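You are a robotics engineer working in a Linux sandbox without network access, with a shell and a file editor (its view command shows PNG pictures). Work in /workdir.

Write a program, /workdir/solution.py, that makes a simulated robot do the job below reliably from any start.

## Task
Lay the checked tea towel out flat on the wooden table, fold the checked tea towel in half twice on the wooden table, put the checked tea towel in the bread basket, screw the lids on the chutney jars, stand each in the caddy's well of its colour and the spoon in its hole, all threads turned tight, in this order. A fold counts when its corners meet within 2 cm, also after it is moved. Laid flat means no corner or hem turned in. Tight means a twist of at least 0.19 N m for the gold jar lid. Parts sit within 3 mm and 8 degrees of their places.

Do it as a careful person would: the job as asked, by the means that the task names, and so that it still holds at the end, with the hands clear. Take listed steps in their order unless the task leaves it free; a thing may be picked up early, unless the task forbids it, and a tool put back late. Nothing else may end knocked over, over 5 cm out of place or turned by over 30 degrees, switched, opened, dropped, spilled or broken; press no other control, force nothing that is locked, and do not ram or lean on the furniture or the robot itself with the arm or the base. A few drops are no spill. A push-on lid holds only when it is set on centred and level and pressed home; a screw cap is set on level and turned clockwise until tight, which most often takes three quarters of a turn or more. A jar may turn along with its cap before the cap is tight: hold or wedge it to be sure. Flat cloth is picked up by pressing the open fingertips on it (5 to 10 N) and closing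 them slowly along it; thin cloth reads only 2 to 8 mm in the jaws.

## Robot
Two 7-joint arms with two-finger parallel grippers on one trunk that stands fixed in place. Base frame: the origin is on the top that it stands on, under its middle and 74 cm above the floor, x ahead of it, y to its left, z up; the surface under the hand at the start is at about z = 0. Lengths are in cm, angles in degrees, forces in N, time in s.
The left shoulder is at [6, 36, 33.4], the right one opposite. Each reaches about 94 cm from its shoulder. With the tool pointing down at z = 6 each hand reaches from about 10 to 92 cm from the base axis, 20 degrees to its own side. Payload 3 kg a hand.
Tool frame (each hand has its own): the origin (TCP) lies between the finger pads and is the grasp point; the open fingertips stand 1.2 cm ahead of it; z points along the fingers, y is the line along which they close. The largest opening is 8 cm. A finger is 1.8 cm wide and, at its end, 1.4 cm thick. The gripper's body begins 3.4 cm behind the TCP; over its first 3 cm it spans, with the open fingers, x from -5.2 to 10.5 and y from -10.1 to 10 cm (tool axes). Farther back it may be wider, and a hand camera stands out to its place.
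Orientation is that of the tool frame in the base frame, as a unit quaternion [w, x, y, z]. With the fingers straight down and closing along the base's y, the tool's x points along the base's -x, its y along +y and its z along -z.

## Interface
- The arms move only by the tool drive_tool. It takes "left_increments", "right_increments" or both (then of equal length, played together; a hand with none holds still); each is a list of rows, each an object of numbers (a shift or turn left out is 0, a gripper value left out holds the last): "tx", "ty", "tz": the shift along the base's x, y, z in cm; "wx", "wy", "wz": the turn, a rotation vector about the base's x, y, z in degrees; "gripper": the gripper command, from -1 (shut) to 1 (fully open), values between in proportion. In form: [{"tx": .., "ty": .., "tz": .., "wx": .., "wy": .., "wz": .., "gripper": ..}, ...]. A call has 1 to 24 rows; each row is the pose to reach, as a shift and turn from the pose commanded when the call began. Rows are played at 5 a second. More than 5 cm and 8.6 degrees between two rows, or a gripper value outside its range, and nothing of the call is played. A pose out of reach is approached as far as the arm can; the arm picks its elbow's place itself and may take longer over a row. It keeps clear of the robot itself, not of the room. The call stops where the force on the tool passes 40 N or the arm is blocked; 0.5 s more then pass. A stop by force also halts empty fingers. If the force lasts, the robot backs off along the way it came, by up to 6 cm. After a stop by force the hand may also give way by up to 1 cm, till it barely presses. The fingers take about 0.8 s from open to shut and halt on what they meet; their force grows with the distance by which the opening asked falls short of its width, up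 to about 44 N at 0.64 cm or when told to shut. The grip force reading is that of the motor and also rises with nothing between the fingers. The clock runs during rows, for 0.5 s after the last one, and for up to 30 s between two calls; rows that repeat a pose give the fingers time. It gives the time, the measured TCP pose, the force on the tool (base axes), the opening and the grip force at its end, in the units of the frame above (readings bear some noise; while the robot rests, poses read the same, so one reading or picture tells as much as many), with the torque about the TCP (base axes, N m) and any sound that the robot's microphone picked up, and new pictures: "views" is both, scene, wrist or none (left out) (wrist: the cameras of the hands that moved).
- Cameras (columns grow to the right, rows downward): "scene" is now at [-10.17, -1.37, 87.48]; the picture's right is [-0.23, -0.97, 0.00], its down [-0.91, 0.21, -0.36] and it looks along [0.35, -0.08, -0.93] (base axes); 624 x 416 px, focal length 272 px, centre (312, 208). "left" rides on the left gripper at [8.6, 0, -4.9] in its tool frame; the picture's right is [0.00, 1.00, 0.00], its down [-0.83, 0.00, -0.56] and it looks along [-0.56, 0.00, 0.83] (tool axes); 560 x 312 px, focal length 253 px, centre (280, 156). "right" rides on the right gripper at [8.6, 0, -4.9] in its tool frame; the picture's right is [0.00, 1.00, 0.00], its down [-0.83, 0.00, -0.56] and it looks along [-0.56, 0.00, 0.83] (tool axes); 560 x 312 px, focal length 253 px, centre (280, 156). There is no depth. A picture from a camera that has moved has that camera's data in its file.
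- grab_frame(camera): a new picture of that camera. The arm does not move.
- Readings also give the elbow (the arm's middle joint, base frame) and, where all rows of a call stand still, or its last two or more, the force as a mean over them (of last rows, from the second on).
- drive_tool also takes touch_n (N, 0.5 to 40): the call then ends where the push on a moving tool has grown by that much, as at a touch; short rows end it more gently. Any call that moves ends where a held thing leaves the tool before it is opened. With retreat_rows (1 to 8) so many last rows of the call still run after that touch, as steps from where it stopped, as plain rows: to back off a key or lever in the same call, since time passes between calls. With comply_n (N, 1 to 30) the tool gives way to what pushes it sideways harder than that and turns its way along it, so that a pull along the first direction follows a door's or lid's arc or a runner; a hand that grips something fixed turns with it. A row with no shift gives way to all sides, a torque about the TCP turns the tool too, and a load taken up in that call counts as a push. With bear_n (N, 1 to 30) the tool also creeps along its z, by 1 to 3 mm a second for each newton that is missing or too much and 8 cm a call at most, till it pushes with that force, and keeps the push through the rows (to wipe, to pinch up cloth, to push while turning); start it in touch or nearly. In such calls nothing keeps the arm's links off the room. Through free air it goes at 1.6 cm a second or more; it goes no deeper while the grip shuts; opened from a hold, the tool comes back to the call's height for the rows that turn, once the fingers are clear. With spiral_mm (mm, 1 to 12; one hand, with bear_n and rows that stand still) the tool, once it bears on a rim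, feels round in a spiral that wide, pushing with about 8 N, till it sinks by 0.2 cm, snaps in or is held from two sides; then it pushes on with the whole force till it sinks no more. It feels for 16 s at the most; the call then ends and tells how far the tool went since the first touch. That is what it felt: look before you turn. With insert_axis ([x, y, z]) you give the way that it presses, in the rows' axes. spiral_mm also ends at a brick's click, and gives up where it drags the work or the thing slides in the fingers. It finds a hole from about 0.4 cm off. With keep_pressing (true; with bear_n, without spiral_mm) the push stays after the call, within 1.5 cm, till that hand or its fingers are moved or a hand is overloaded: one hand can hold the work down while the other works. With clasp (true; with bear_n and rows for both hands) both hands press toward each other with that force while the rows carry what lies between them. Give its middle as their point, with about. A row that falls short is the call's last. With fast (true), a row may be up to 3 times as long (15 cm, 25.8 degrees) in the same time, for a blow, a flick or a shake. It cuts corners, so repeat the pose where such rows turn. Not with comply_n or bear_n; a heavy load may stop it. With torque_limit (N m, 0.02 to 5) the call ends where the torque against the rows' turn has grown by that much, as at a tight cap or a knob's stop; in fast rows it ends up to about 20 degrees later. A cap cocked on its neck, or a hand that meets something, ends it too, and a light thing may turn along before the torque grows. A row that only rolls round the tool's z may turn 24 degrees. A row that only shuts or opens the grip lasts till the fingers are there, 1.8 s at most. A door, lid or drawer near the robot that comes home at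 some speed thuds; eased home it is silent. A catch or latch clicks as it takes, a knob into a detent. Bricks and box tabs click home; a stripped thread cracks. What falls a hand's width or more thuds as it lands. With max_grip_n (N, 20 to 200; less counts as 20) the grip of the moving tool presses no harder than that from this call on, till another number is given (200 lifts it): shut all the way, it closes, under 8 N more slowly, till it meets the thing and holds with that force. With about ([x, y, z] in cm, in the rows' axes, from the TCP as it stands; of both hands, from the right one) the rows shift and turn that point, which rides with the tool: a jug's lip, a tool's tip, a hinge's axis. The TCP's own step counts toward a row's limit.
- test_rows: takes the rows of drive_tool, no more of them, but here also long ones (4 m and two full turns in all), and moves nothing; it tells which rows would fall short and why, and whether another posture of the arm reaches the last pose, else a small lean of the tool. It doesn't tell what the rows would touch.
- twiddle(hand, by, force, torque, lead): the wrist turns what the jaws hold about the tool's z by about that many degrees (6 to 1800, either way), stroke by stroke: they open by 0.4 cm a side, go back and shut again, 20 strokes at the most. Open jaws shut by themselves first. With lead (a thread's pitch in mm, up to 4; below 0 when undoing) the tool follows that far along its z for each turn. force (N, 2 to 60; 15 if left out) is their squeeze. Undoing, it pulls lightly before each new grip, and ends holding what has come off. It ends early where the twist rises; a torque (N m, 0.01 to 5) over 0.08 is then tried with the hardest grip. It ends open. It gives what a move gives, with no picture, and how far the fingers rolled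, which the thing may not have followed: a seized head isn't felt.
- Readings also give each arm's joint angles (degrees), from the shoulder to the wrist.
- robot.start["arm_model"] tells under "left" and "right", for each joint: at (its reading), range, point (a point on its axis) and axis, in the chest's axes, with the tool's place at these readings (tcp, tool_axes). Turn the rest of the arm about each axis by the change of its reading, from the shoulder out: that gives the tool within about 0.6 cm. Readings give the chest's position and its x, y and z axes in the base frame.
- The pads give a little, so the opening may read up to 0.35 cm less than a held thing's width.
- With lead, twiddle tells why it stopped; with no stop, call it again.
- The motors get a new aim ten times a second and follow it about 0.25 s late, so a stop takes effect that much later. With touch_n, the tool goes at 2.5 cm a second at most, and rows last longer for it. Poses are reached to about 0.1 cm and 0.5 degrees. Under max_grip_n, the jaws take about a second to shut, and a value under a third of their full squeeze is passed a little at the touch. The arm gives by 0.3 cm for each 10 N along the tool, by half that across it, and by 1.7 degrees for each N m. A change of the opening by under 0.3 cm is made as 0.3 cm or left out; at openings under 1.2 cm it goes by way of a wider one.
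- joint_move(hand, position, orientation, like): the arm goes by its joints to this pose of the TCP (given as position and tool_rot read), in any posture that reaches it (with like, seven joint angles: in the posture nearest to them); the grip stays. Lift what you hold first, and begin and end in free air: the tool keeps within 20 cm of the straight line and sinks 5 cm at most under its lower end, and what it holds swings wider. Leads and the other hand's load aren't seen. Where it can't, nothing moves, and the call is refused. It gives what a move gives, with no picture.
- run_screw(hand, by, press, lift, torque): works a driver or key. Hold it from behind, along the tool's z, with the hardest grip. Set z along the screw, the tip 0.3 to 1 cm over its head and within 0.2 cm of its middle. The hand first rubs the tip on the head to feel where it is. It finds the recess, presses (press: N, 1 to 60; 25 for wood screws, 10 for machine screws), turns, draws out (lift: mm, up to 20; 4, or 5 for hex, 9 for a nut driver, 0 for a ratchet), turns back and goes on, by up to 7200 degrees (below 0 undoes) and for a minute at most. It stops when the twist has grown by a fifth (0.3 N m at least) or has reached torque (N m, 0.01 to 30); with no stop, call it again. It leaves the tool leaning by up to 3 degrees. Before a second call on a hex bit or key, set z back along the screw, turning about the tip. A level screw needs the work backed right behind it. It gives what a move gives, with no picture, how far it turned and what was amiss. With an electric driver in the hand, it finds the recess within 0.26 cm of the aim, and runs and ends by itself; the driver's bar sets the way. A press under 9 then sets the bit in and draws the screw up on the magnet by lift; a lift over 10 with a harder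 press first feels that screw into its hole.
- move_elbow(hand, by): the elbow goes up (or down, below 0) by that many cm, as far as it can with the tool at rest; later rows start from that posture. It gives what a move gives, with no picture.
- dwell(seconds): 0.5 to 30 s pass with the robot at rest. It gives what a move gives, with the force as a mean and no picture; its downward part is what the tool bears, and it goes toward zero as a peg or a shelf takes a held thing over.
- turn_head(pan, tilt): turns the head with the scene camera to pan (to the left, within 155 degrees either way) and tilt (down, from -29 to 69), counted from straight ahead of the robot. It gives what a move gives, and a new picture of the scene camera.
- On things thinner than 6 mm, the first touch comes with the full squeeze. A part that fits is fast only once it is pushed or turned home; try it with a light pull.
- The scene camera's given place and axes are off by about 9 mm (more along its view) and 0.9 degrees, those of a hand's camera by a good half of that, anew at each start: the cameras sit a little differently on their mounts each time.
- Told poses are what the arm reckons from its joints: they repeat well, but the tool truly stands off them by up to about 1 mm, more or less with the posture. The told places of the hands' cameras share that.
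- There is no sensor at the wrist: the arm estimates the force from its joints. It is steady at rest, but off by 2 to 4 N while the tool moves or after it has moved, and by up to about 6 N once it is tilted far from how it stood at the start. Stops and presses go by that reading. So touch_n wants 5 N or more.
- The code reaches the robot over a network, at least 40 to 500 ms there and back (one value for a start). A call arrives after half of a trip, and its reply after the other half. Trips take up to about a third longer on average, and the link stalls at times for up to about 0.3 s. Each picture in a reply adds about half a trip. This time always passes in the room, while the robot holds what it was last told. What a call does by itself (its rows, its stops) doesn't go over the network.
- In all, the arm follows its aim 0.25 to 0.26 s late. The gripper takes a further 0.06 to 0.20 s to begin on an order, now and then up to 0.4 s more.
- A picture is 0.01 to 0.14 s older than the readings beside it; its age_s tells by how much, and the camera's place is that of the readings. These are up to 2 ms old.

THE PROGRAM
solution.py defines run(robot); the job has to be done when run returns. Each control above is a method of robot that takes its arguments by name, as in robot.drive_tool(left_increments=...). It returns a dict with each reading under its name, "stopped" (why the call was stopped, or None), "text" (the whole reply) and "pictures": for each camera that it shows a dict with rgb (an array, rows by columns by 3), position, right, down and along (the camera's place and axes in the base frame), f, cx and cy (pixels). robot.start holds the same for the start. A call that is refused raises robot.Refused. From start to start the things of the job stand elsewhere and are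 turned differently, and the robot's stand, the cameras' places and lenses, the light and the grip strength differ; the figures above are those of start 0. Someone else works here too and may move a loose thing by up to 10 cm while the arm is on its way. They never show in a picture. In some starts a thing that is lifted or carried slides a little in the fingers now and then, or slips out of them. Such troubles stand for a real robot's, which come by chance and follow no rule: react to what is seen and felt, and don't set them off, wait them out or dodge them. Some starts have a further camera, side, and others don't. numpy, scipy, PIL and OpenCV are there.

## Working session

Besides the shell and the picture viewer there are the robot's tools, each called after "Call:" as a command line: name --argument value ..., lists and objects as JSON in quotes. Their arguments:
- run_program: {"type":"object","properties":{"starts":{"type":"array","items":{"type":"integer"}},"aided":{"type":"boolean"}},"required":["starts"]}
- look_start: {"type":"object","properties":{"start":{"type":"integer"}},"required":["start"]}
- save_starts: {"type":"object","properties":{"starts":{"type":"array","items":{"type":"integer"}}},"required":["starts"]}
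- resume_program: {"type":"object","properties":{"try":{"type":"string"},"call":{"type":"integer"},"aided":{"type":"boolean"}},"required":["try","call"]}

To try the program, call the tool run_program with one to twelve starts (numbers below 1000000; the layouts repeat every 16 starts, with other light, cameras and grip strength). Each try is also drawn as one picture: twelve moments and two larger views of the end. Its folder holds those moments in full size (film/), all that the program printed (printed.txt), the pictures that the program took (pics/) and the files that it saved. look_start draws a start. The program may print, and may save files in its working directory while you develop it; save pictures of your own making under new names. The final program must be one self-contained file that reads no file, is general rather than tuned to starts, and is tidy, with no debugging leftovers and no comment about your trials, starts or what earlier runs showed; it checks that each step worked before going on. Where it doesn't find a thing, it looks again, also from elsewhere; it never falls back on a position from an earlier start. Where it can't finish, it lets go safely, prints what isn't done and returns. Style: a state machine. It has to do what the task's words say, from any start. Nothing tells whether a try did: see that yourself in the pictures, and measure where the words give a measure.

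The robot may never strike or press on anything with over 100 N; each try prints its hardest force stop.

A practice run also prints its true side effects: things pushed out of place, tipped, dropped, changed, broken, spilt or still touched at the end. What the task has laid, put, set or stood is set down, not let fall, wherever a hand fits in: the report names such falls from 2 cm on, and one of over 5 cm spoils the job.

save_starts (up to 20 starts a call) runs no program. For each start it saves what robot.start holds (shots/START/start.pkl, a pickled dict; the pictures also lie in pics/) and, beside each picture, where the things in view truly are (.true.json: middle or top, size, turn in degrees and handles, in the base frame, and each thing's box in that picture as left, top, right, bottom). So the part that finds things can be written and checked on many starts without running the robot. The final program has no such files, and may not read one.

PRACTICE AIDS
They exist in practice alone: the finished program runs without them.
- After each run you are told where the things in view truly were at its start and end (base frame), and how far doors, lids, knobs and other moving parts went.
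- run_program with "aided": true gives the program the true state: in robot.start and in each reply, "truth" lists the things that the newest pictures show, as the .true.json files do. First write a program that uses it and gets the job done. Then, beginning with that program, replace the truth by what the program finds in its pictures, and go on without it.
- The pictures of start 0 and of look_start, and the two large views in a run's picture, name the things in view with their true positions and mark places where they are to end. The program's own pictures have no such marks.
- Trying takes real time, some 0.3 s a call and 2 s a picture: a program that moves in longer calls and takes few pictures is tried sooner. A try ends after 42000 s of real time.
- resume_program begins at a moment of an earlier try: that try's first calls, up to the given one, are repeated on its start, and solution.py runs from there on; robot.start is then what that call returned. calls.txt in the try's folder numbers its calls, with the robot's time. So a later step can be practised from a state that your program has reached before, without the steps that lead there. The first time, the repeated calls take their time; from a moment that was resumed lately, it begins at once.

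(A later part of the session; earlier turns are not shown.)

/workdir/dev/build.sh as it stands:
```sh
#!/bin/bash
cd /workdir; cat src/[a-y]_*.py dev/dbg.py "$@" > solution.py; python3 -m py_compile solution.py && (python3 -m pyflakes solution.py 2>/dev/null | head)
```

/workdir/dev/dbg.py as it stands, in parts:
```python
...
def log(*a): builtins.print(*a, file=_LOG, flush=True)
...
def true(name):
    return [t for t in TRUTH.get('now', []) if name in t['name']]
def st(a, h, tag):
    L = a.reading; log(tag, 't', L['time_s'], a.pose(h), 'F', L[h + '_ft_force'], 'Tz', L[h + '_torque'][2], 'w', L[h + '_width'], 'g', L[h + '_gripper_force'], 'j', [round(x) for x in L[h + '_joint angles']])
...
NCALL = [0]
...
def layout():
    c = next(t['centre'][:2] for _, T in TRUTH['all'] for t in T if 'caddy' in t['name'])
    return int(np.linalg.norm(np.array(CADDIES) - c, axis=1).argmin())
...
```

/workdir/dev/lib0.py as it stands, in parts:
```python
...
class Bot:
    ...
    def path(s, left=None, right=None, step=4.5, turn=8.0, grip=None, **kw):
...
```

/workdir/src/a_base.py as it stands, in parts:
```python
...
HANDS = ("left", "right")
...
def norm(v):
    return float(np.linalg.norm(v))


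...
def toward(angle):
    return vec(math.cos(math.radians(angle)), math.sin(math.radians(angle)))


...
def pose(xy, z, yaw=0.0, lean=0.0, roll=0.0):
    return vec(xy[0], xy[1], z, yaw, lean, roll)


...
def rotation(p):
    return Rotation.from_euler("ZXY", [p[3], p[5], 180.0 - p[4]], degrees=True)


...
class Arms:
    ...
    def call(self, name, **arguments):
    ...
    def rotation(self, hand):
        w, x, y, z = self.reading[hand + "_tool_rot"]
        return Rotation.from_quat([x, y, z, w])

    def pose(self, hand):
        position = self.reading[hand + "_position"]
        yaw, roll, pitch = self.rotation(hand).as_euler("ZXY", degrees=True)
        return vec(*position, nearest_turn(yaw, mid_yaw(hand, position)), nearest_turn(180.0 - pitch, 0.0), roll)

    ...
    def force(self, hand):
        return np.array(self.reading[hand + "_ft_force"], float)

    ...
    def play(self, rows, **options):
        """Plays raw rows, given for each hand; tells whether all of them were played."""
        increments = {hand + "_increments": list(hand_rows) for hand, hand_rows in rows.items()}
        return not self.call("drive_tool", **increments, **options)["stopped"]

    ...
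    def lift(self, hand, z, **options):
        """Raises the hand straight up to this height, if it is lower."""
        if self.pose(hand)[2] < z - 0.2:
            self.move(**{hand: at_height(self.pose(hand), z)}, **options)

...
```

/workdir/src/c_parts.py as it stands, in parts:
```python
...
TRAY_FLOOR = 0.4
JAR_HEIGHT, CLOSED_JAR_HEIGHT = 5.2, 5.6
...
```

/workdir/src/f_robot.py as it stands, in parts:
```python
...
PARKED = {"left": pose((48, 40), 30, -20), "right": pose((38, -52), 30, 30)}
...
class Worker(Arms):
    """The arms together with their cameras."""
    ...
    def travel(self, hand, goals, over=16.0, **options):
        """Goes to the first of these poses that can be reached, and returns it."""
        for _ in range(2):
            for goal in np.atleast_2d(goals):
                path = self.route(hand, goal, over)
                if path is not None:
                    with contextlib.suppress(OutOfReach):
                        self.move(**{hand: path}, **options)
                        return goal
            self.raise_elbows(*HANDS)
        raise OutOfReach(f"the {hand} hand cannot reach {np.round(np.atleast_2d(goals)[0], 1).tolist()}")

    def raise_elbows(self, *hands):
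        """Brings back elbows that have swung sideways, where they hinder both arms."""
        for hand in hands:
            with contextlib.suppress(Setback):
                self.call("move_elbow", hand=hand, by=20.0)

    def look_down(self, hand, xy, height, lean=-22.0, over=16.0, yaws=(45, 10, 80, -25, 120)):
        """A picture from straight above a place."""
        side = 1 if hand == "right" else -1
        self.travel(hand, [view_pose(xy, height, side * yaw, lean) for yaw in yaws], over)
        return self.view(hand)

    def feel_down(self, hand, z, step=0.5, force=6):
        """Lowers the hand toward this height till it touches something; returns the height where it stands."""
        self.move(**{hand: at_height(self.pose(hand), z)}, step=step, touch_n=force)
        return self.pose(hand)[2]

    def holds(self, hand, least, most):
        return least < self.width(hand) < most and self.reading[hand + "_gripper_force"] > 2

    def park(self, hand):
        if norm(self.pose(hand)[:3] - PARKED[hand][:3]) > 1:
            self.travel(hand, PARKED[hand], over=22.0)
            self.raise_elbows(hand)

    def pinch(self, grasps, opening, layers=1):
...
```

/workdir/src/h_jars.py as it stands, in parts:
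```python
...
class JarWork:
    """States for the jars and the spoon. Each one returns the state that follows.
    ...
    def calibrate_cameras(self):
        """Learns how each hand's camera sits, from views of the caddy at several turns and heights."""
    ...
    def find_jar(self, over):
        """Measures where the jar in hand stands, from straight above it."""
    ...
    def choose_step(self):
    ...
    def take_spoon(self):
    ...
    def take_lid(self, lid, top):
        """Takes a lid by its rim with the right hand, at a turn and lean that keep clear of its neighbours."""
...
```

```bash
cd /workdir && python3 - <<'E'
import sys; sys.path.insert(0,'dev'); from ed import Ed
with Ed('src/f_robot.py') as e:
    e.rep('HUB = {', 'PLAIN_POSTURE = {"left": [5, -15, 0, 140, 0, 55, 25], "right": [-27, -30, 0, 155, 0, 55, -57]}  # joint angles when parked\nHUB = {')
    e.rep('''            self.raise_elbows(*HANDS)
        raise OutOfReach''', '''            self.raise_elbows(*HANDS)
            self.unwind(hand)
        raise OutOfReach''')
    e.rep('''    def look_down(self''', '''    def unwind(self, hand):
        """Parks an empty hand by its joints if the arm has wound itself up toward their ends."""
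        if np.abs(self.reading[hand + "_joint angles"][:3]).max() > 110 and not self.holds(hand, 0.1, 6.0):
            x, y, z, w = map(float, rotation(PARKED[hand]).as_quat())
            with contextlib.suppress(Setback):
                self.call("joint_move", hand=hand, position=PARKED[hand][:3].tolist(), orientation=[w, x, y, z],
                          like=PLAIN_POSTURE[hand])

    def look_down(self''')
    e.rep('''            self.travel(hand, PARKED[hand], over=22.0)
''', '''            self.travel(hand, PARKED[hand], over=22.0)
            self.unwind(hand)
''')
E
cat > dev/j4.py <<'E'
def lidstate(w, tag, col='cilantro'):
    j = np.array(true(col)[0]['centre']); L = min(true('gold'), key=lambda x: norm(np.array(x['centre'])[:2] - j[:2]))
    log('  ', tag, 'lid', np.array(L['centre']) - j + (0, 0, 3), 'tilt', L.get('tilt'), 'jar', j[:2], 'tcp', w.pose('right')[:3], 'F', w.force('right'), w.reading['time_s'])
def run(robot):
    w = Worker(robot); J = JarWork(w)
    J.calibrate_cameras()
    for h in HANDS:
        st(w, h, 'parked'); x, y, z, q = map(float, rotation(PARKED[h]).as_quat()); s = 1 if h == 'left' else -1
        try: r = w.call('joint_move', hand=h, position=PARKED[h][:3].tolist(), orientation=[q, x, y, z], like=[s * 150, 25, -s * 140, 145, 0, 55, s * 25]); st(w, h, 'wound')
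        except Setback as e: log(e)
        w.unwind(h); st(w, h, 'unwound')
    J.take_spoon(); J.choose_step()
    lid, top = min(J.lids, key=lambda found: norm(found[0] - J.jars[J.colour]))
    J.take_lid(lid, top)
    lean, rest = J.taken_at[4], J.taken_at[2] - top + TRAY_FLOOR + JAR_HEIGHT + 0.7
    log('rest', rest, 'call', NCALL[0])
    for k, r in enumerate((0.2, 0.3, 0.4, 0.5)):
        jar = J.find_jar(over=11) + r * toward(100 * k + 50 * layout())
        w.travel("right", [pose(jar, rest + 1.8, yaw, lean) for yaw in (90, 50, 130)], over=10); lidstate(w, 'over %.1f' % r)
        z = w.feel_down("right", rest - 1.0, step=0.3); lidstate(w, 'touch')
        if z > rest + 0.2:
            w.play({'right': [{'tz': 0.0}] * 2}, bear_n=10, spiral_mm=4); lidstate(w, 'spiral'); log(w.reading['stopped'], [l for l in w.reading['text'].split('\n') if 'spiral' in l or 'touch' in l])
        w.lift('right', 11, step=1.0)
E
dev/build.sh dev/j4.py
```

```text
(no output)
```

Call:
run_program --starts '[39,13]' --aided true

```text
start 39: the program crashed; ended at 129 s after 98 calls; force stops 0; side effects: chutney lid is still touched; chutney spoon is still touched; picture: runs/175_start39/film.png
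truly, at the start (base frame, cm): checked tea towel middle [22.6, -24.2, 1.8], its own corners [[19.6, -16.6, 0.1], [14.1, -22.2, 2.0], [29.0, -35.4, 0.3], [36.9, -20.6, 0.1]], 31% lying open; wooden table top [36.9, -26.2, 0.0], turned -90.0 degrees; wooden caddy middle [18.1, 4.0, 1.2], turned -104.0 degrees; cilantro chutney jar middle [30.9, 20.2, 3.0], turned -84.0 degrees; tomato chutney jar middle [23.2, 19.4, 3.0], turned -84.0 degrees; chutney spoon middle [19.6, 15.8, 6.3], turned -84.0 degrees; gold jar lid middle [15.4, 18.5, 1.1], turned -84.0 degrees; gold jar lid middle [7.7, 17.6, 1.1], turned -84.0 degrees; leaflet middle [64.2, -19.4, 13.3], turned -94.0 degrees; bread basket middle [18.5, -58.3, 2.0], turned -86.0 degrees
truly, at the end (base frame, cm): checked tea towel middle [22.6, -24.2, 1.8], its own corners [[19.6, -16.6, 0.1], [14.1, -22.2, 2.0], [29.0, -35.4, 0.3], [36.9, -20.6, 0.1]], 31% lying open; wooden table top [36.9, -26.2, 0.0], turned -90.0 degrees; wooden caddy middle [18.1, 4.0, 1.2], turned -104.0 degrees; cilantro chutney jar middle [34.3, 23.6, 9.8], turned -127.0 degrees; tomato chutney jar middle [23.2, 19.4, 3.0], turned -84.0 degrees; chutney spoon middle [58.0, 40.0, 10.1], turned 15.0 degrees; gold jar lid middle [35.0, 24.2, 12.3], turned 164.0 degrees; gold jar lid middle [7.7, 17.7, 1.1], turned -84.0 degrees; narrow dish middle [19.3, 18.9, 1.3], turned -84.0 degrees
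Traceback (most recent call last):
  File "solution.py", line 1926, in run
    jar = J.find_jar(over=11) + r * toward(100 * k + 50 * layout())
          ~~~~~~~~~~^^^^^^^^^
  File "solution.py", line 1592, in find_jar
    raise Setback(f"the {self.colour} jar is no longer where it was")
<run_path>.Setback: the green jar is no longer where it was

start 13: the program crashed; ended at 143 s after 97 calls; force stops 0; side effects: chutney lid is still touched; chutney spoon is still touched; picture: runs/175_start13/film.png
truly, at the start (base frame, cm): checked tea towel middle [22.6, -24.2, 1.8], its own corners [[19.6, -16.6, 0.1], [14.1, -22.2, 2.0], [29.0, -35.4, 0.3], [36.9, -20.6, 0.1]], 31% lying open; wooden table top [36.9, -26.2, 0.0], turned -90.0 degrees; bread basket top [20.9, -58.8, 0.5], turned -92.0 degrees; wooden caddy middle [21.2, 2.3, 1.2], turned -99.0 degrees; cilantro chutney jar middle [30.9, 23.8, 3.0], turned -78.0 degrees; tomato chutney jar middle [23.3, 22.2, 3.0], turned -78.0 degrees; chutney spoon middle [20.2, 18.2, 6.3], turned -78.0 degrees; gold jar lid middle [15.7, 20.6, 1.1], turned -78.0 degrees; gold jar lid middle [8.0, 18.9, 1.1], turned -78.0 degrees; leaflet middle [62.4, -24.8, 13.3], turned -96.0 degrees; bread basket middle [20.9, -58.8, 2.0], turned -92.0 degrees
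truly, at the end (base frame, cm): checked tea towel middle [22.6, -24.2, 1.8], its own corners [[19.6, -16.6, 0.1], [14.1, -22.2, 2.0], [29.0, -35.4, 0.3], [36.9, -20.6, 0.1]], 31% lying open; wooden table top [36.9, -26.2, 0.0], turned -90.0 degrees; bread basket top [20.9, -58.8, 0.5], turned -92.0 degrees; wooden caddy middle [21.2, 2.3, 1.2], turned -99.0 degrees; cilantro chutney jar middle [34.4, 27.3, 10.3], turned -122.0 degrees; tomato chutney jar middle [23.3, 22.2, 3.0], turned -78.0 degrees; chutney spoon middle [58.1, 40.0, 10.1], turned 15.0 degrees; gold jar lid middle [35.1, 28.0, 12.7], turned 170.0 degrees; gold jar lid middle [8.0, 18.9, 1.1], turned -78.0 degrees; narrow dish middle [19.5, 21.4, 1.3], turned -78.0 degrees
Traceback (most recent call last):
  File "solution.py", line 1926, in run
    jar = J.find_jar(over=11) + r * toward(100 * k + 50 * layout())
          ~~~~~~~~~~^^^^^^^^^
  File "solution.py", line 1592, in find_jar
    raise Setback(f"the {self.colour} jar is no longer where it was")
<run_path>.Setback: the green jar is no longer where it was
```

```bash
cd /workdir && grep -hv noreach runs/175_*/log.txt | cut -c1-250
```

```text
parked t 62.6 [ 47.99  39.97  29.98 -19.81   0.19   0.27] F [-0.9, 0.9, 0.5] Tz -0.01 w 8.0 g 0.1 j [17, -21, -22, 145, -10, 55, -18]
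wound t 65.1 [ 48.02  40.    29.95 -19.92   0.     0.  ] F [-1.5, 0.3, 1.1] Tz 0.02 w 8.0 g 0.0 j [71, -56, -66, 140, -51, 78, 14]
unwound t 65.1 [ 48.02  40.    29.95 -19.92   0.     0.  ] F [-1.5, 0.3, 1.1] Tz 0.02 w 8.0 g 0.0 j [71, -56, -66, 140, -51, 78, 14]
parked t 65.1 [ 37.97 -51.98  30.01  29.91  -0.03  -0.11] F [0.4, -1.0, -1.5] Tz -0.05 w 8.0 g 0.0 j [-26, -32, 0, 155, 0, 57, -56]
wound t 70.3 [ 38.   -51.95  30.    30.13  -0.14  -0.08] F [-0.2, 1.3, -1.8] Tz 0.04 w 8.0 g 0.1 j [-148, 53, 127, 152, -42, 73, -22]
unwound t 75.5 [ 38.02 -52.    30.01  29.8    0.03   0.11] F [-0.9, 0.5, -1.0] Tz -0.09 w 8.0 g 0.1 j [-27, -32, 0, 155, 0, 57, -56]
rest 6.220000000000001 call 87
   over 0.2 lid [ 0.2 -0.2  7.5] tilt 0 jar [30.9 23.8] tcp [30.96 23.62  8.03] F [ 0.4 -0.4 -1.3] 134.6
   touch lid [0.  0.  5.6] tilt 0 jar [31.  23.7] tcp [30.94 23.64  6.21] F [-2.   1.2 -0.2] 137.0
parked t 52.1 [ 48.05  39.97  29.97 -19.92   0.23   0.04] F [-0.6, -1.9, 0.4] Tz -0.01 w 8.0 g 0.0 j [16, -21, -21, 144, -9, 55, -18]
wound t 54.5 [ 48.01  39.97  29.96 -20.04   0.23   0.04] F [-1.6, -1.2, 0.8] Tz 0.13 w 8.0 g 0.0 j [71, -56, -66, 140, -51, 77, 14]
unwound t 54.5 [ 48.01  39.97  29.96 -20.04   0.23   0.04] F [-1.6, -1.2, 0.8] Tz 0.13 w 8.0 g 0.0 j [71, -56, -66, 140, -51, 77, 14]
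parked t 54.5 [ 38.   -52.04  30.01  29.66  -0.08   0.14] F [-0.2, -0.4, -0.6] Tz -0.11 w 8.0 g 0.0 j [-14, -33, -13, 154, -8, 58, -50]
wound t 60.0 [ 37.98 -52.03  30.    30.02  -0.08   0.14] F [-0.5, 1.1, -1.2] Tz -0.09 w 8.0 g 0.0 j [-149, 53, 127, 152, -42, 73, -22]
unwound t 65.2 [ 38.   -52.02  30.    30.13  -0.06  -0.22] F [1.5, -1.0, -1.3] Tz 0.01 w 8.0 g 0.1 j [-27, -32, 0, 155, 0, 57, -57]
rest 6.720000000000001 call 87
   over 0.2 lid [ 0.4 -0.1  7.4] tilt 0 jar [30.9 20.2] tcp [31.27 20.27  8.5 ] F [ 0.  -1.8  1.1] 116.7
   touch lid [ 0.4 -0.1  6.3] tilt 0 jar [30.9 20.2] tcp [31.25 20.25  7.38] F [-1.4 -0.6  0.9] 118.7
  STOP 123.7 stopped in row 2 (right hand): it sank and bears again, or is held from two sides; the commanded pose is now the measured one
   spiral lid [0.  0.  5.6] tilt 0 jar [31.  20.3] tcp [31.02 20.42  6.7 ] F [ 0.1 -0.4  0.3] 123.7
stopped in row 2 (right hand): it sank and bears again, or is held from two sides; the commanded pose is now the measured one ['the right tool went since the first touch: [-0.24, 0.14, -0.69]']
```

```bash
cd /workdir; wc -l src/*.py
```

```text
  191 src/a_base.py
   97 src/b_view.py
  202 src/c_parts.py
  183 src/d_towel.py
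   36 src/e_basket.py
  197 src/f_robot.py
  561 src/g_towel.py
  397 src/h_jars.py
   38 src/z_main.py
 1902 total
```

```bash
cd /workdir; cat src/a_base.py src/f_robot.py src/z_main.py
```

```text
"""Folds the tea towel into the bread basket, closes the chutney jars and fills the caddy.

Lengths are in cm, angles in degrees and forces in N, all in the base frame. A pose is
[x, y, z, yaw, lean, roll]: with the last three at zero the fingers point down and close along y;
lean tips them toward the heading `yaw` (away from the hand camera), roll toward `yaw` + 90.
"""
import contextlib
import itertools
import math

import cv2
import numpy as np
from scipy import ndimage
from scipy.optimize import least_squares
from scipy.spatial.transform import Rotation

HANDS = ("left", "right")
SHOULDER = {"left": np.array([6.0, 36.0]), "right": np.array([6.0, -36.0])}
MID_YAW = {"left": -45.0, "right": 45.0}  # middle of the wrist's range, counted from the arm's heading
YAW_RANGE = 135.0
MAX_ROWS = 24
ROW_KEYS = ("tx", "ty", "tz", "wx", "wy", "wz")


class Setback(Exception):
    """A step did not work as planned; the state machine looks again and repeats it."""


class OutOfReach(Setback):
    """A hand did not get to a pose."""


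# ---------------------------------------------------------------- geometry

def vec(*values):
    return np.array(values, float)


def norm(v):
    return float(np.linalg.norm(v))


def unit(v):
    return np.asarray(v, float) / max(norm(v), 1e-9)


def heading(v):
    return math.degrees(math.atan2(v[1], v[0]))


def toward(angle):
    return vec(math.cos(math.radians(angle)), math.sin(math.radians(angle)))


def left_of(v):
    return vec(-v[1], v[0])


def nearest_turn(angle, wanted, period=360.0):
    """The angle, changed by whole periods, that lies nearest to `wanted`."""
    return (angle - wanted + period / 2) % period - period / 2 + wanted


def pose(xy, z, yaw=0.0, lean=0.0, roll=0.0):
    return vec(xy[0], xy[1], z, yaw, lean, roll)


def shifted(p, xy=(0.0, 0.0), z=0.0, yaw=0.0):
    return p + pose(xy, z, yaw)


def at_height(p, z):
    return pose(p, z, *p[3:])


def rotation(p):
    return Rotation.from_euler("ZXY", [p[3], p[5], 180.0 - p[4]], degrees=True)


def mid_yaw(hand, xy):
    """The yaw at which the wrist stands in the middle of its range over this place."""
    return heading(np.asarray(xy[:2]) - SHOULDER[hand]) + MID_YAW[hand]


def gripper_value(opening):
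    return float(np.clip(opening / 4.0 - 1.0, -1.0, 1.0))


def rows_along(poses, opening=None):
    """The rows that lead from the first of these poses through the others."""
    rows, turn = [], np.zeros(3)
    for p in poses[1:]:
        short = (rotation(p) * rotation(poses[0]).inv()).as_rotvec(degrees=True)
        turn = min((short + 360 * k * unit(short) for k in (-1, 0, 1)), key=lambda t, last=turn: norm(t - last))
        rows.append(dict(zip(ROW_KEYS, map(float, np.r_[p[:3] - poses[0][:3], turn]))))
        if opening is not None:
            rows[-1]["gripper"] = gripper_value(opening)
    return rows


# ---------------------------------------------------------------- motion

class Arms:
    """Moves the hands through poses and keeps the newest readings."""

    def __init__(self, robot):
        self.robot = robot
        self.reading = robot.start

    def call(self, name, **arguments):
        try:
            reply = getattr(self.robot, name)(**arguments)
        except self.robot.Refused as refusal:
            raise Setback(f"{name} was refused: {refusal}") from refusal
        if "left_position" in reply:
            self.reading = reply
        return reply

    def rotation(self, hand):
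        w, x, y, z = self.reading[hand + "_tool_rot"]
        return Rotation.from_quat([x, y, z, w])

    def pose(self, hand):
        position = self.reading[hand + "_position"]
        yaw, roll, pitch = self.rotation(hand).as_euler("ZXY", degrees=True)
        return vec(*position, nearest_turn(yaw, mid_yaw(hand, position)), nearest_turn(180.0 - pitch, 0.0), roll)

    def width(self, hand):
        return self.reading[hand + "_width"]

    def force(self, hand):
        return np.array(self.reading[hand + "_ft_force"], float)

    def stopped_by(self, words):
        return words in (self.reading["stopped"] or "")

    def play(self, rows, **options):
        """Plays raw rows, given for each hand; tells whether all of them were played."""
        increments = {hand + "_increments": list(hand_rows) for hand, hand_rows in rows.items()}
        return not self.call("drive_tool", **increments, **options)["stopped"]

    def _steps(self, paths, step):
        """Cuts the hands' paths into equally many poses that are short enough for a row each."""
        steps = {hand: [self.pose(hand)] for hand in paths}
        for index in range(max(len(path) for path in paths.values())):
            goals = [path[min(index, len(path) - 1)] for path in paths.values()]
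            changes = [goal - steps[hand][-1] for hand, goal in zip(paths, goals)]
            count = math.ceil(max(max(norm(c[:3]) / step, np.abs(c[3:]).sum() / 8.3, 1e-3) for c in changes))
            for hand, change in zip(paths, changes):
                start = steps[hand][-1]
                steps[hand] += [start + change * i / count for i in range(1, count + 1)]
        return steps

    def move(self, step=4.5, opening=None, touch_n=None, max_grip_n=None, **paths):
        """Moves each named hand to a pose or through a list of poses.

        Returns True on arrival and False where `touch_n` ended the move; any other stop is a setback.
        """
        paths = {hand: np.atleast_2d(np.array(path, float)) for hand, path in paths.items()}
        options = {key: value for key, value in (("touch_n", touch_n), ("max_grip_n", max_grip_n)) if value}
        steps = self._steps(paths, step)
        for first in range(0, len(next(iter(steps.values()))) - 1, MAX_ROWS):
            chunk = {hand: poses[first:first + MAX_ROWS + 1] for hand, poses in steps.items()}
            if not self.play({hand: rows_along(poses, opening) for hand, poses in chunk.items()}, **options):
                if touch_n and self.stopped_by("as was asked"):
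                    return False
                raise Setback(self.reading["stopped"].split(";")[0])
            for hand, poses in chunk.items():
                now = self.pose(hand)
                if norm(now[:3] - poses[-1][:3]) > 1.5 or (rotation(now) * rotation(poses[-1]).inv()).magnitude() > 0.15:
                    raise OutOfReach(f"the {hand} hand fell short of {np.round(poses[-1], 1).tolist()}")
        return True

    def lift(self, hand, z, **options):
        """Raises the hand straight up to this height, if it is lower."""
        if self.pose(hand)[2] < z - 0.2:
            self.move(**{hand: at_height(self.pose(hand), z)}, **options)

    def grip(self, hands, opening, **options):
        hands = [hands] if isinstance(hands, str) else hands
        self.play({hand: [{"gripper": gripper_value(opening)}] * 2 for hand in hands}, **options)

    def reaches(self, hand, path):
        """Tells whether the hand can follow this path from where it is."""
        corners = [self.pose(hand)] + list(np.atleast_2d(np.array(path, float)))
        poses = corners[:1]
        for a, b in zip(corners, corners[1:]):
            count = math.ceil(max(np.abs(b - a)[3:].sum() / 60.0, 1e-3))
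            poses += [a + (b - a) * i / count for i in range(1, count + 1)]
        reply = self.robot.test_rows(**{hand + "_increments": rows_along(poses)})
        return hand + " hand would fall short" not in reply


# ---------------------------------------------------------------- planning moves

FINGERTIP = 1.24  # how far the TCP stands over what the fingertips touch
PLY = 0.1  # how thick one layer of cloth is
PARKED = {"left": pose((48, 40), 30, -20), "right": pose((38, -52), 30, 30)}
PLAIN_POSTURE = {"left": [5, -15, 0, 140, 0, 55, 25], "right": [-27, -30, 0, 155, 0, 55, -57]}  # joint angles when parked
HUB = {"left": pose((32, 10), 22, -60), "right": pose((25, 6), 18, 80)}
ROBOT_POSTS = [(6, 36, 9.5, 60), (6, -36, 9.5, 60), (0, 0, 7.5, 90)]  # x, y, radius and height
WRIST_POINTS = [(*(radius * toward(angle)), z) for angle in range(0, 360, 30)
                for radius, z in ((4.5, -11), (5, -16), (6, -21), (6, -27))]
WALL = 78.3
STAND_FRONT, STAND_END, STAND_TOP, STAND_SLOPE = 50.0, 3.0, 26.6, 2.1  # the wedge that is left to the leaflet


def hand_points(opening):
    """Points on the outside of the fingers, the gripper's body and its camera, in tool axes."""
    fingers = [(x, side * (opening / 2 + y), z) for side in (-1, 1) for x in (-0.9, 0.9)
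               for z, thickness in ((1.2, 1.4), (-1.0, 2.0), (-3.4, 2.8)) for y in (0, thickness)]
    body = [(x, y, z) for x in (-3.2, 0, 3.2) for y in np.linspace(-10.2, 10.2, 11) for z in (-3.4, -10)]
    camera = [(x, y, -4.7) for x in (-5.4, 5.5, 8, 10.9) for y in (-2, 0, 2)]
    return np.array(fingers + body + camera)


def clearance(p, opening, posts):
    """The least gap between the hand at this pose and a number of upright posts."""
    points, posts = rotation(p).apply(hand_points(opening)) + p[:3], np.array(posts + ROBOT_POSTS)
    beside = np.linalg.norm(points[:, None, :2] - posts[:, :2], axis=2) - posts[:, 2]
    return float(np.maximum(beside, points[:, None, 2] - posts[:, 3]).min())


def room_at_back(p):
    """The least gap between the hand and wrist at this pose and the wall or the leaflet before it."""
    x, y, z = (rotation(p).apply(np.r_[hand_points(5.0), WRIST_POINTS]) + p[:3]).T
    before = (z - STAND_SLOPE * (x - STAND_FRONT)) / math.hypot(1, STAND_SLOPE)
    return float(min(np.max([y - STAND_END, z - STAND_TOP, before], axis=0).min(), WALL - x.max()))


def contact_height(p, layers):
    """How high the TCP stands when the fingertips meet so many layers of cloth."""
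    lean = math.radians(abs(p[4]))
    return FINGERTIP * math.cos(lean) + 0.9 * math.sin(lean) + 0.04 + PLY * layers


def tipped(p, direction, angle):
    """The pose rolled so that the fingers tip toward this direction, which lowers the finger on the other side."""
    return pose(p, p[2], p[3], p[4], math.copysign(angle, direction @ toward(p[3] + 90)))


class Worker(Arms):
    """The arms together with their cameras."""

    def __init__(self, robot):
        super().__init__(robot)
        self.lenses = {hand: Lens() for hand in HANDS}
        self.posts = []  # what stands on the table and is to be kept clear of

    def view(self, hand):
        return View(self.call("grab_frame", camera=hand)["pictures"][hand], self.lenses[hand])

    def is_free(self, p, opening=5.5):
        return min(room_at_back(p), clearance(p, opening, self.posts)) > 0.3

    def route(self, hand, goal, over):
        """A clear way to the goal that stays at the height `over` or above and is in reach, or None."""
        now = self.pose(hand)
        rise, arrive = (at_height(p, max(p[2], over)) for p in (now, goal))
        hub = at_height(HUB[hand], max(HUB[hand][2], over))
        margin = min(3.0, room_at_back(now), room_at_back(goal)) - 0.3
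        retreats = [shifted(now, shift, 4) for shift in (16 * unit(SHOULDER[hand] + (25, 0) - now[:2]), (-18, 0))]
        before = pose((min(goal[0], STAND_FRONT - 8), goal[1]), *arrive[2:])
        for path in ([rise, arrive, goal], [rise, pose(hub, hub[2], *now[3:]), hub, before, arrive, goal],
                     *([shifted(now, z=2), p, at_height(p, max(p[2], over)), arrive, goal] for p in retreats)):
            passed = np.concatenate([np.linspace(a, b, 15) for a, b in zip(path, path[1:])])
            if min(map(room_at_back, passed)) > margin and self.reaches(hand, path):
                return path
        return None

    def travel(self, hand, goals, over=16.0, **options):
        """Goes to the first of these poses that can be reached, and returns it."""
        for _ in range(2):
            for goal in np.atleast_2d(goals):
                path = self.route(hand, goal, over)
                if path is not None:
                    with contextlib.suppress(OutOfReach):
                        self.move(**{hand: path}, **options)
                        return goal
            self.raise_elbows(*HANDS)
            self.unwind(hand)
        raise OutOfReach(f"the {hand} hand cannot reach {np.round(np.atleast_2d(goals)[0], 1).tolist()}")

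    def raise_elbows(self, *hands):
        """Brings back elbows that have swung sideways, where they hinder both arms."""
        for hand in hands:
            with contextlib.suppress(Setback):
                self.call("move_elbow", hand=hand, by=20.0)

    def unwind(self, hand):
        """Parks an empty hand by its joints if the arm has wound itself up toward their ends."""
        if np.abs(self.reading[hand + "_joint angles"][:3]).max() > 110 and not self.holds(hand, 0.1, 6.0):
            x, y, z, w = map(float, rotation(PARKED[hand]).as_quat())
            with contextlib.suppress(Setback):
                self.call("joint_move", hand=hand, position=PARKED[hand][:3].tolist(), orientation=[w, x, y, z],
                          like=PLAIN_POSTURE[hand])

    def look_down(self, hand, xy, height, lean=-22.0, over=16.0, yaws=(45, 10, 80, -25, 120)):
        """A picture from straight above a place."""
        side = 1 if hand == "right" else -1
        self.travel(hand, [view_pose(xy, height, side * yaw, lean) for yaw in yaws], over)
        return self.view(hand)

    def feel_down(self, hand, z, step=0.5, force=6):
        """Lowers the hand toward this height till it touches something; returns the height where it stands."""
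        self.move(**{hand: at_height(self.pose(hand), z)}, step=step, touch_n=force)
        return self.pose(hand)[2]

    def holds(self, hand, least, most):
        return least < self.width(hand) < most and self.reading[hand + "_gripper_force"] > 2

    def park(self, hand):
        if norm(self.pose(hand)[:3] - PARKED[hand][:3]) > 1:
            self.travel(hand, PARKED[hand], over=22.0)
            self.unwind(hand)
            self.raise_elbows(hand)

    def pinch(self, grasps, opening, layers=1):
        """Presses the open fingertips on flat cloth and closes them slowly along it; tells whether they hold it."""
        touch = {hand: contact_height(p, layers) for hand, p in grasps.items()}
        self.press_down({hand: at_height(p, touch[hand]) for hand, p in grasps.items()}, opening)
        rise = {hand: float(np.clip(self.pose(hand)[2] - touch[hand], -0.15, 0.6)) for hand in grasps}
        for _ in range(3):
            widths = np.r_[np.linspace(opening, 0, math.ceil(opening / 0.72) + 1)[1:], 0, 0]
            if self.play({hand: [{"gripper": gripper_value(width), "tx": 0.001 * i, "tz": rise[hand]}
                                 for i, width in enumerate(widths)] for hand in grasps}):
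                break
            opening, rise = max(0.1, *(self.width(hand) for hand in grasps)), dict.fromkeys(grasps, -0.1)
        self.move(**{hand: at_height(self.pose(hand), touch[hand] + 2.0) for hand in grasps}, opening=0, step=1.5)
        return all(self.has_cloth(hand) for hand in grasps)

    def press_down(self, touching, opening):
        """Eases the open fingertips down to a little below these poses, where they bear with about 7 N."""
        self.move(**{hand: shifted(p, z=2.5) for hand, p in touching.items()}, opening=opening, step=3.0)
        descent = [{"tz": z - 2.5} for z in (1.5, 0.8, 0.45, 0.3, 0.2, 0.1, 0.0, -0.1, -0.2, -0.27, -0.27)]
        self.play(dict.fromkeys(touching, descent))

    def scoop(self, pins, outward, opening):
        """Takes up an edge of the towel.

        One finger pins it at the place given for the hand, while the other one, on the `outward`
        side, scrapes along the table toward it.
        """
        step, press = 0.13, 0.2  # how much higher the pinning finger stands, and the extra press while closing

        def at(pin, width):
            roll = math.atan2(step, max(width, 1.5) + 1.4)
            z = contact_height(pin, 0) - 0.04 + step - width / 2 * math.sin(roll)
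            return tipped(pose(pin[:2] + max(width, 0.8) / 2 * outward, z, *pin[3:]), -outward, math.degrees(roll))

        widths = np.r_[opening, np.linspace(opening, 0, 11), 0, 0]
        for share in (1.0, 0.5, 0.0):
            self.press_down({hand: at(pin, opening) for hand, pin in pins.items()}, opening)
            if self.play_grips({hand: [at(pin, opening)] + [shifted(at(pin, width), z=-share * press) for width in widths]
                                for hand, pin in pins.items()}, widths):
                break
        self.move(**{hand: pose(self.pose(hand), 3.5, *pin[3:]) for hand, pin in pins.items()}, opening=0, step=1.5)

    def play_grips(self, paths, widths):
        """Goes from the first pose of each path through the others, a row each, with these openings of the jaws."""
        return self.play({hand: [dict(row, gripper=gripper_value(width), tx=row["tx"] + 0.001 * i)
                                 for i, (row, width) in enumerate(zip(rows_along(path), widths))]
                          for hand, path in paths.items()})

    def shut_gently(self, hand, shift=vec(0, 0, 0)):
        """Closes the jaws slowly on the cloth between them, while the hand moves by so much."""
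        shares = vec(1, 0.84, 0.68, 0.53, 0.39, 0.27, 0.16, 0.06, 0, 0)
        self.play_grips({hand: [self.pose(hand) + (1 - share) * np.r_[shift, 0, 0, 0] for share in shares]},
                        self.width(hand) * shares[1:])
        self.grip(hand, 0)
        self.check_cloth(hand)

    def has_cloth(self, hand):
        return self.holds(hand, 0.1, 2.5)

    def check_cloth(self, *hands):
        for hand in hands:
            if not self.has_cloth(hand):
                raise Setback(f"the {hand} hand has no hold on the towel")

    def carry(self, step=3.0, **paths):
        self.move(step=step, opening=0, **paths)
        self.check_cloth(*paths)

    def release(self, hands, opening=3.5, z=12.0):
        """Opens the fingers and raises the hands straight up."""
        self.play({hand: [{"gripper": gripper_value(opening)}] for hand in hands})
        self.move(**{hand: at_height(self.pose(hand), max(z, self.pose(hand)[2])) for hand in hands})


# ---------------------------------------------------------------- the state machine

def work_through(work, state, restart, patience):
    """Runs states till one returns None. After a setback it recovers and goes on from `restart`."""
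    for _ in range(patience):
        try:
            state = state()
        except Setback as setback:
            print(f"{state.__name__}: {setback}")
            with contextlib.suppress(Setback):
                work.recover()
            state = restart
        if state is None:
            return True
    return False


def run(robot):
    worker = Worker(robot)
    towel, jars = TowelWork(worker), JarWork(worker)

    def get_ready():
        jars.calibrate_cameras()
        jars.search("left", jars.take_stock, "a jar, a lid or the caddy")
        worker.posts = [(*xy, *size) for xy in jars.jars.values() for size in ((5.0, 2.7), (2.7, 5.7))]

    for work, state, patience in ((jars, get_ready, 4), (towel, towel.survey, 70), (jars, jars.choose_step, 40)):
        if not work_through(work, state, state, patience):
            with contextlib.suppress(Setback):
                work.recover()
            break
    for hand in HANDS:
        with contextlib.suppress(Setback):
            worker.park(hand)
    undone = towel.undone() + jars.undone()
    print("Not done: " + "; ".join(undone) + "." if undone else "The job is done.")
```

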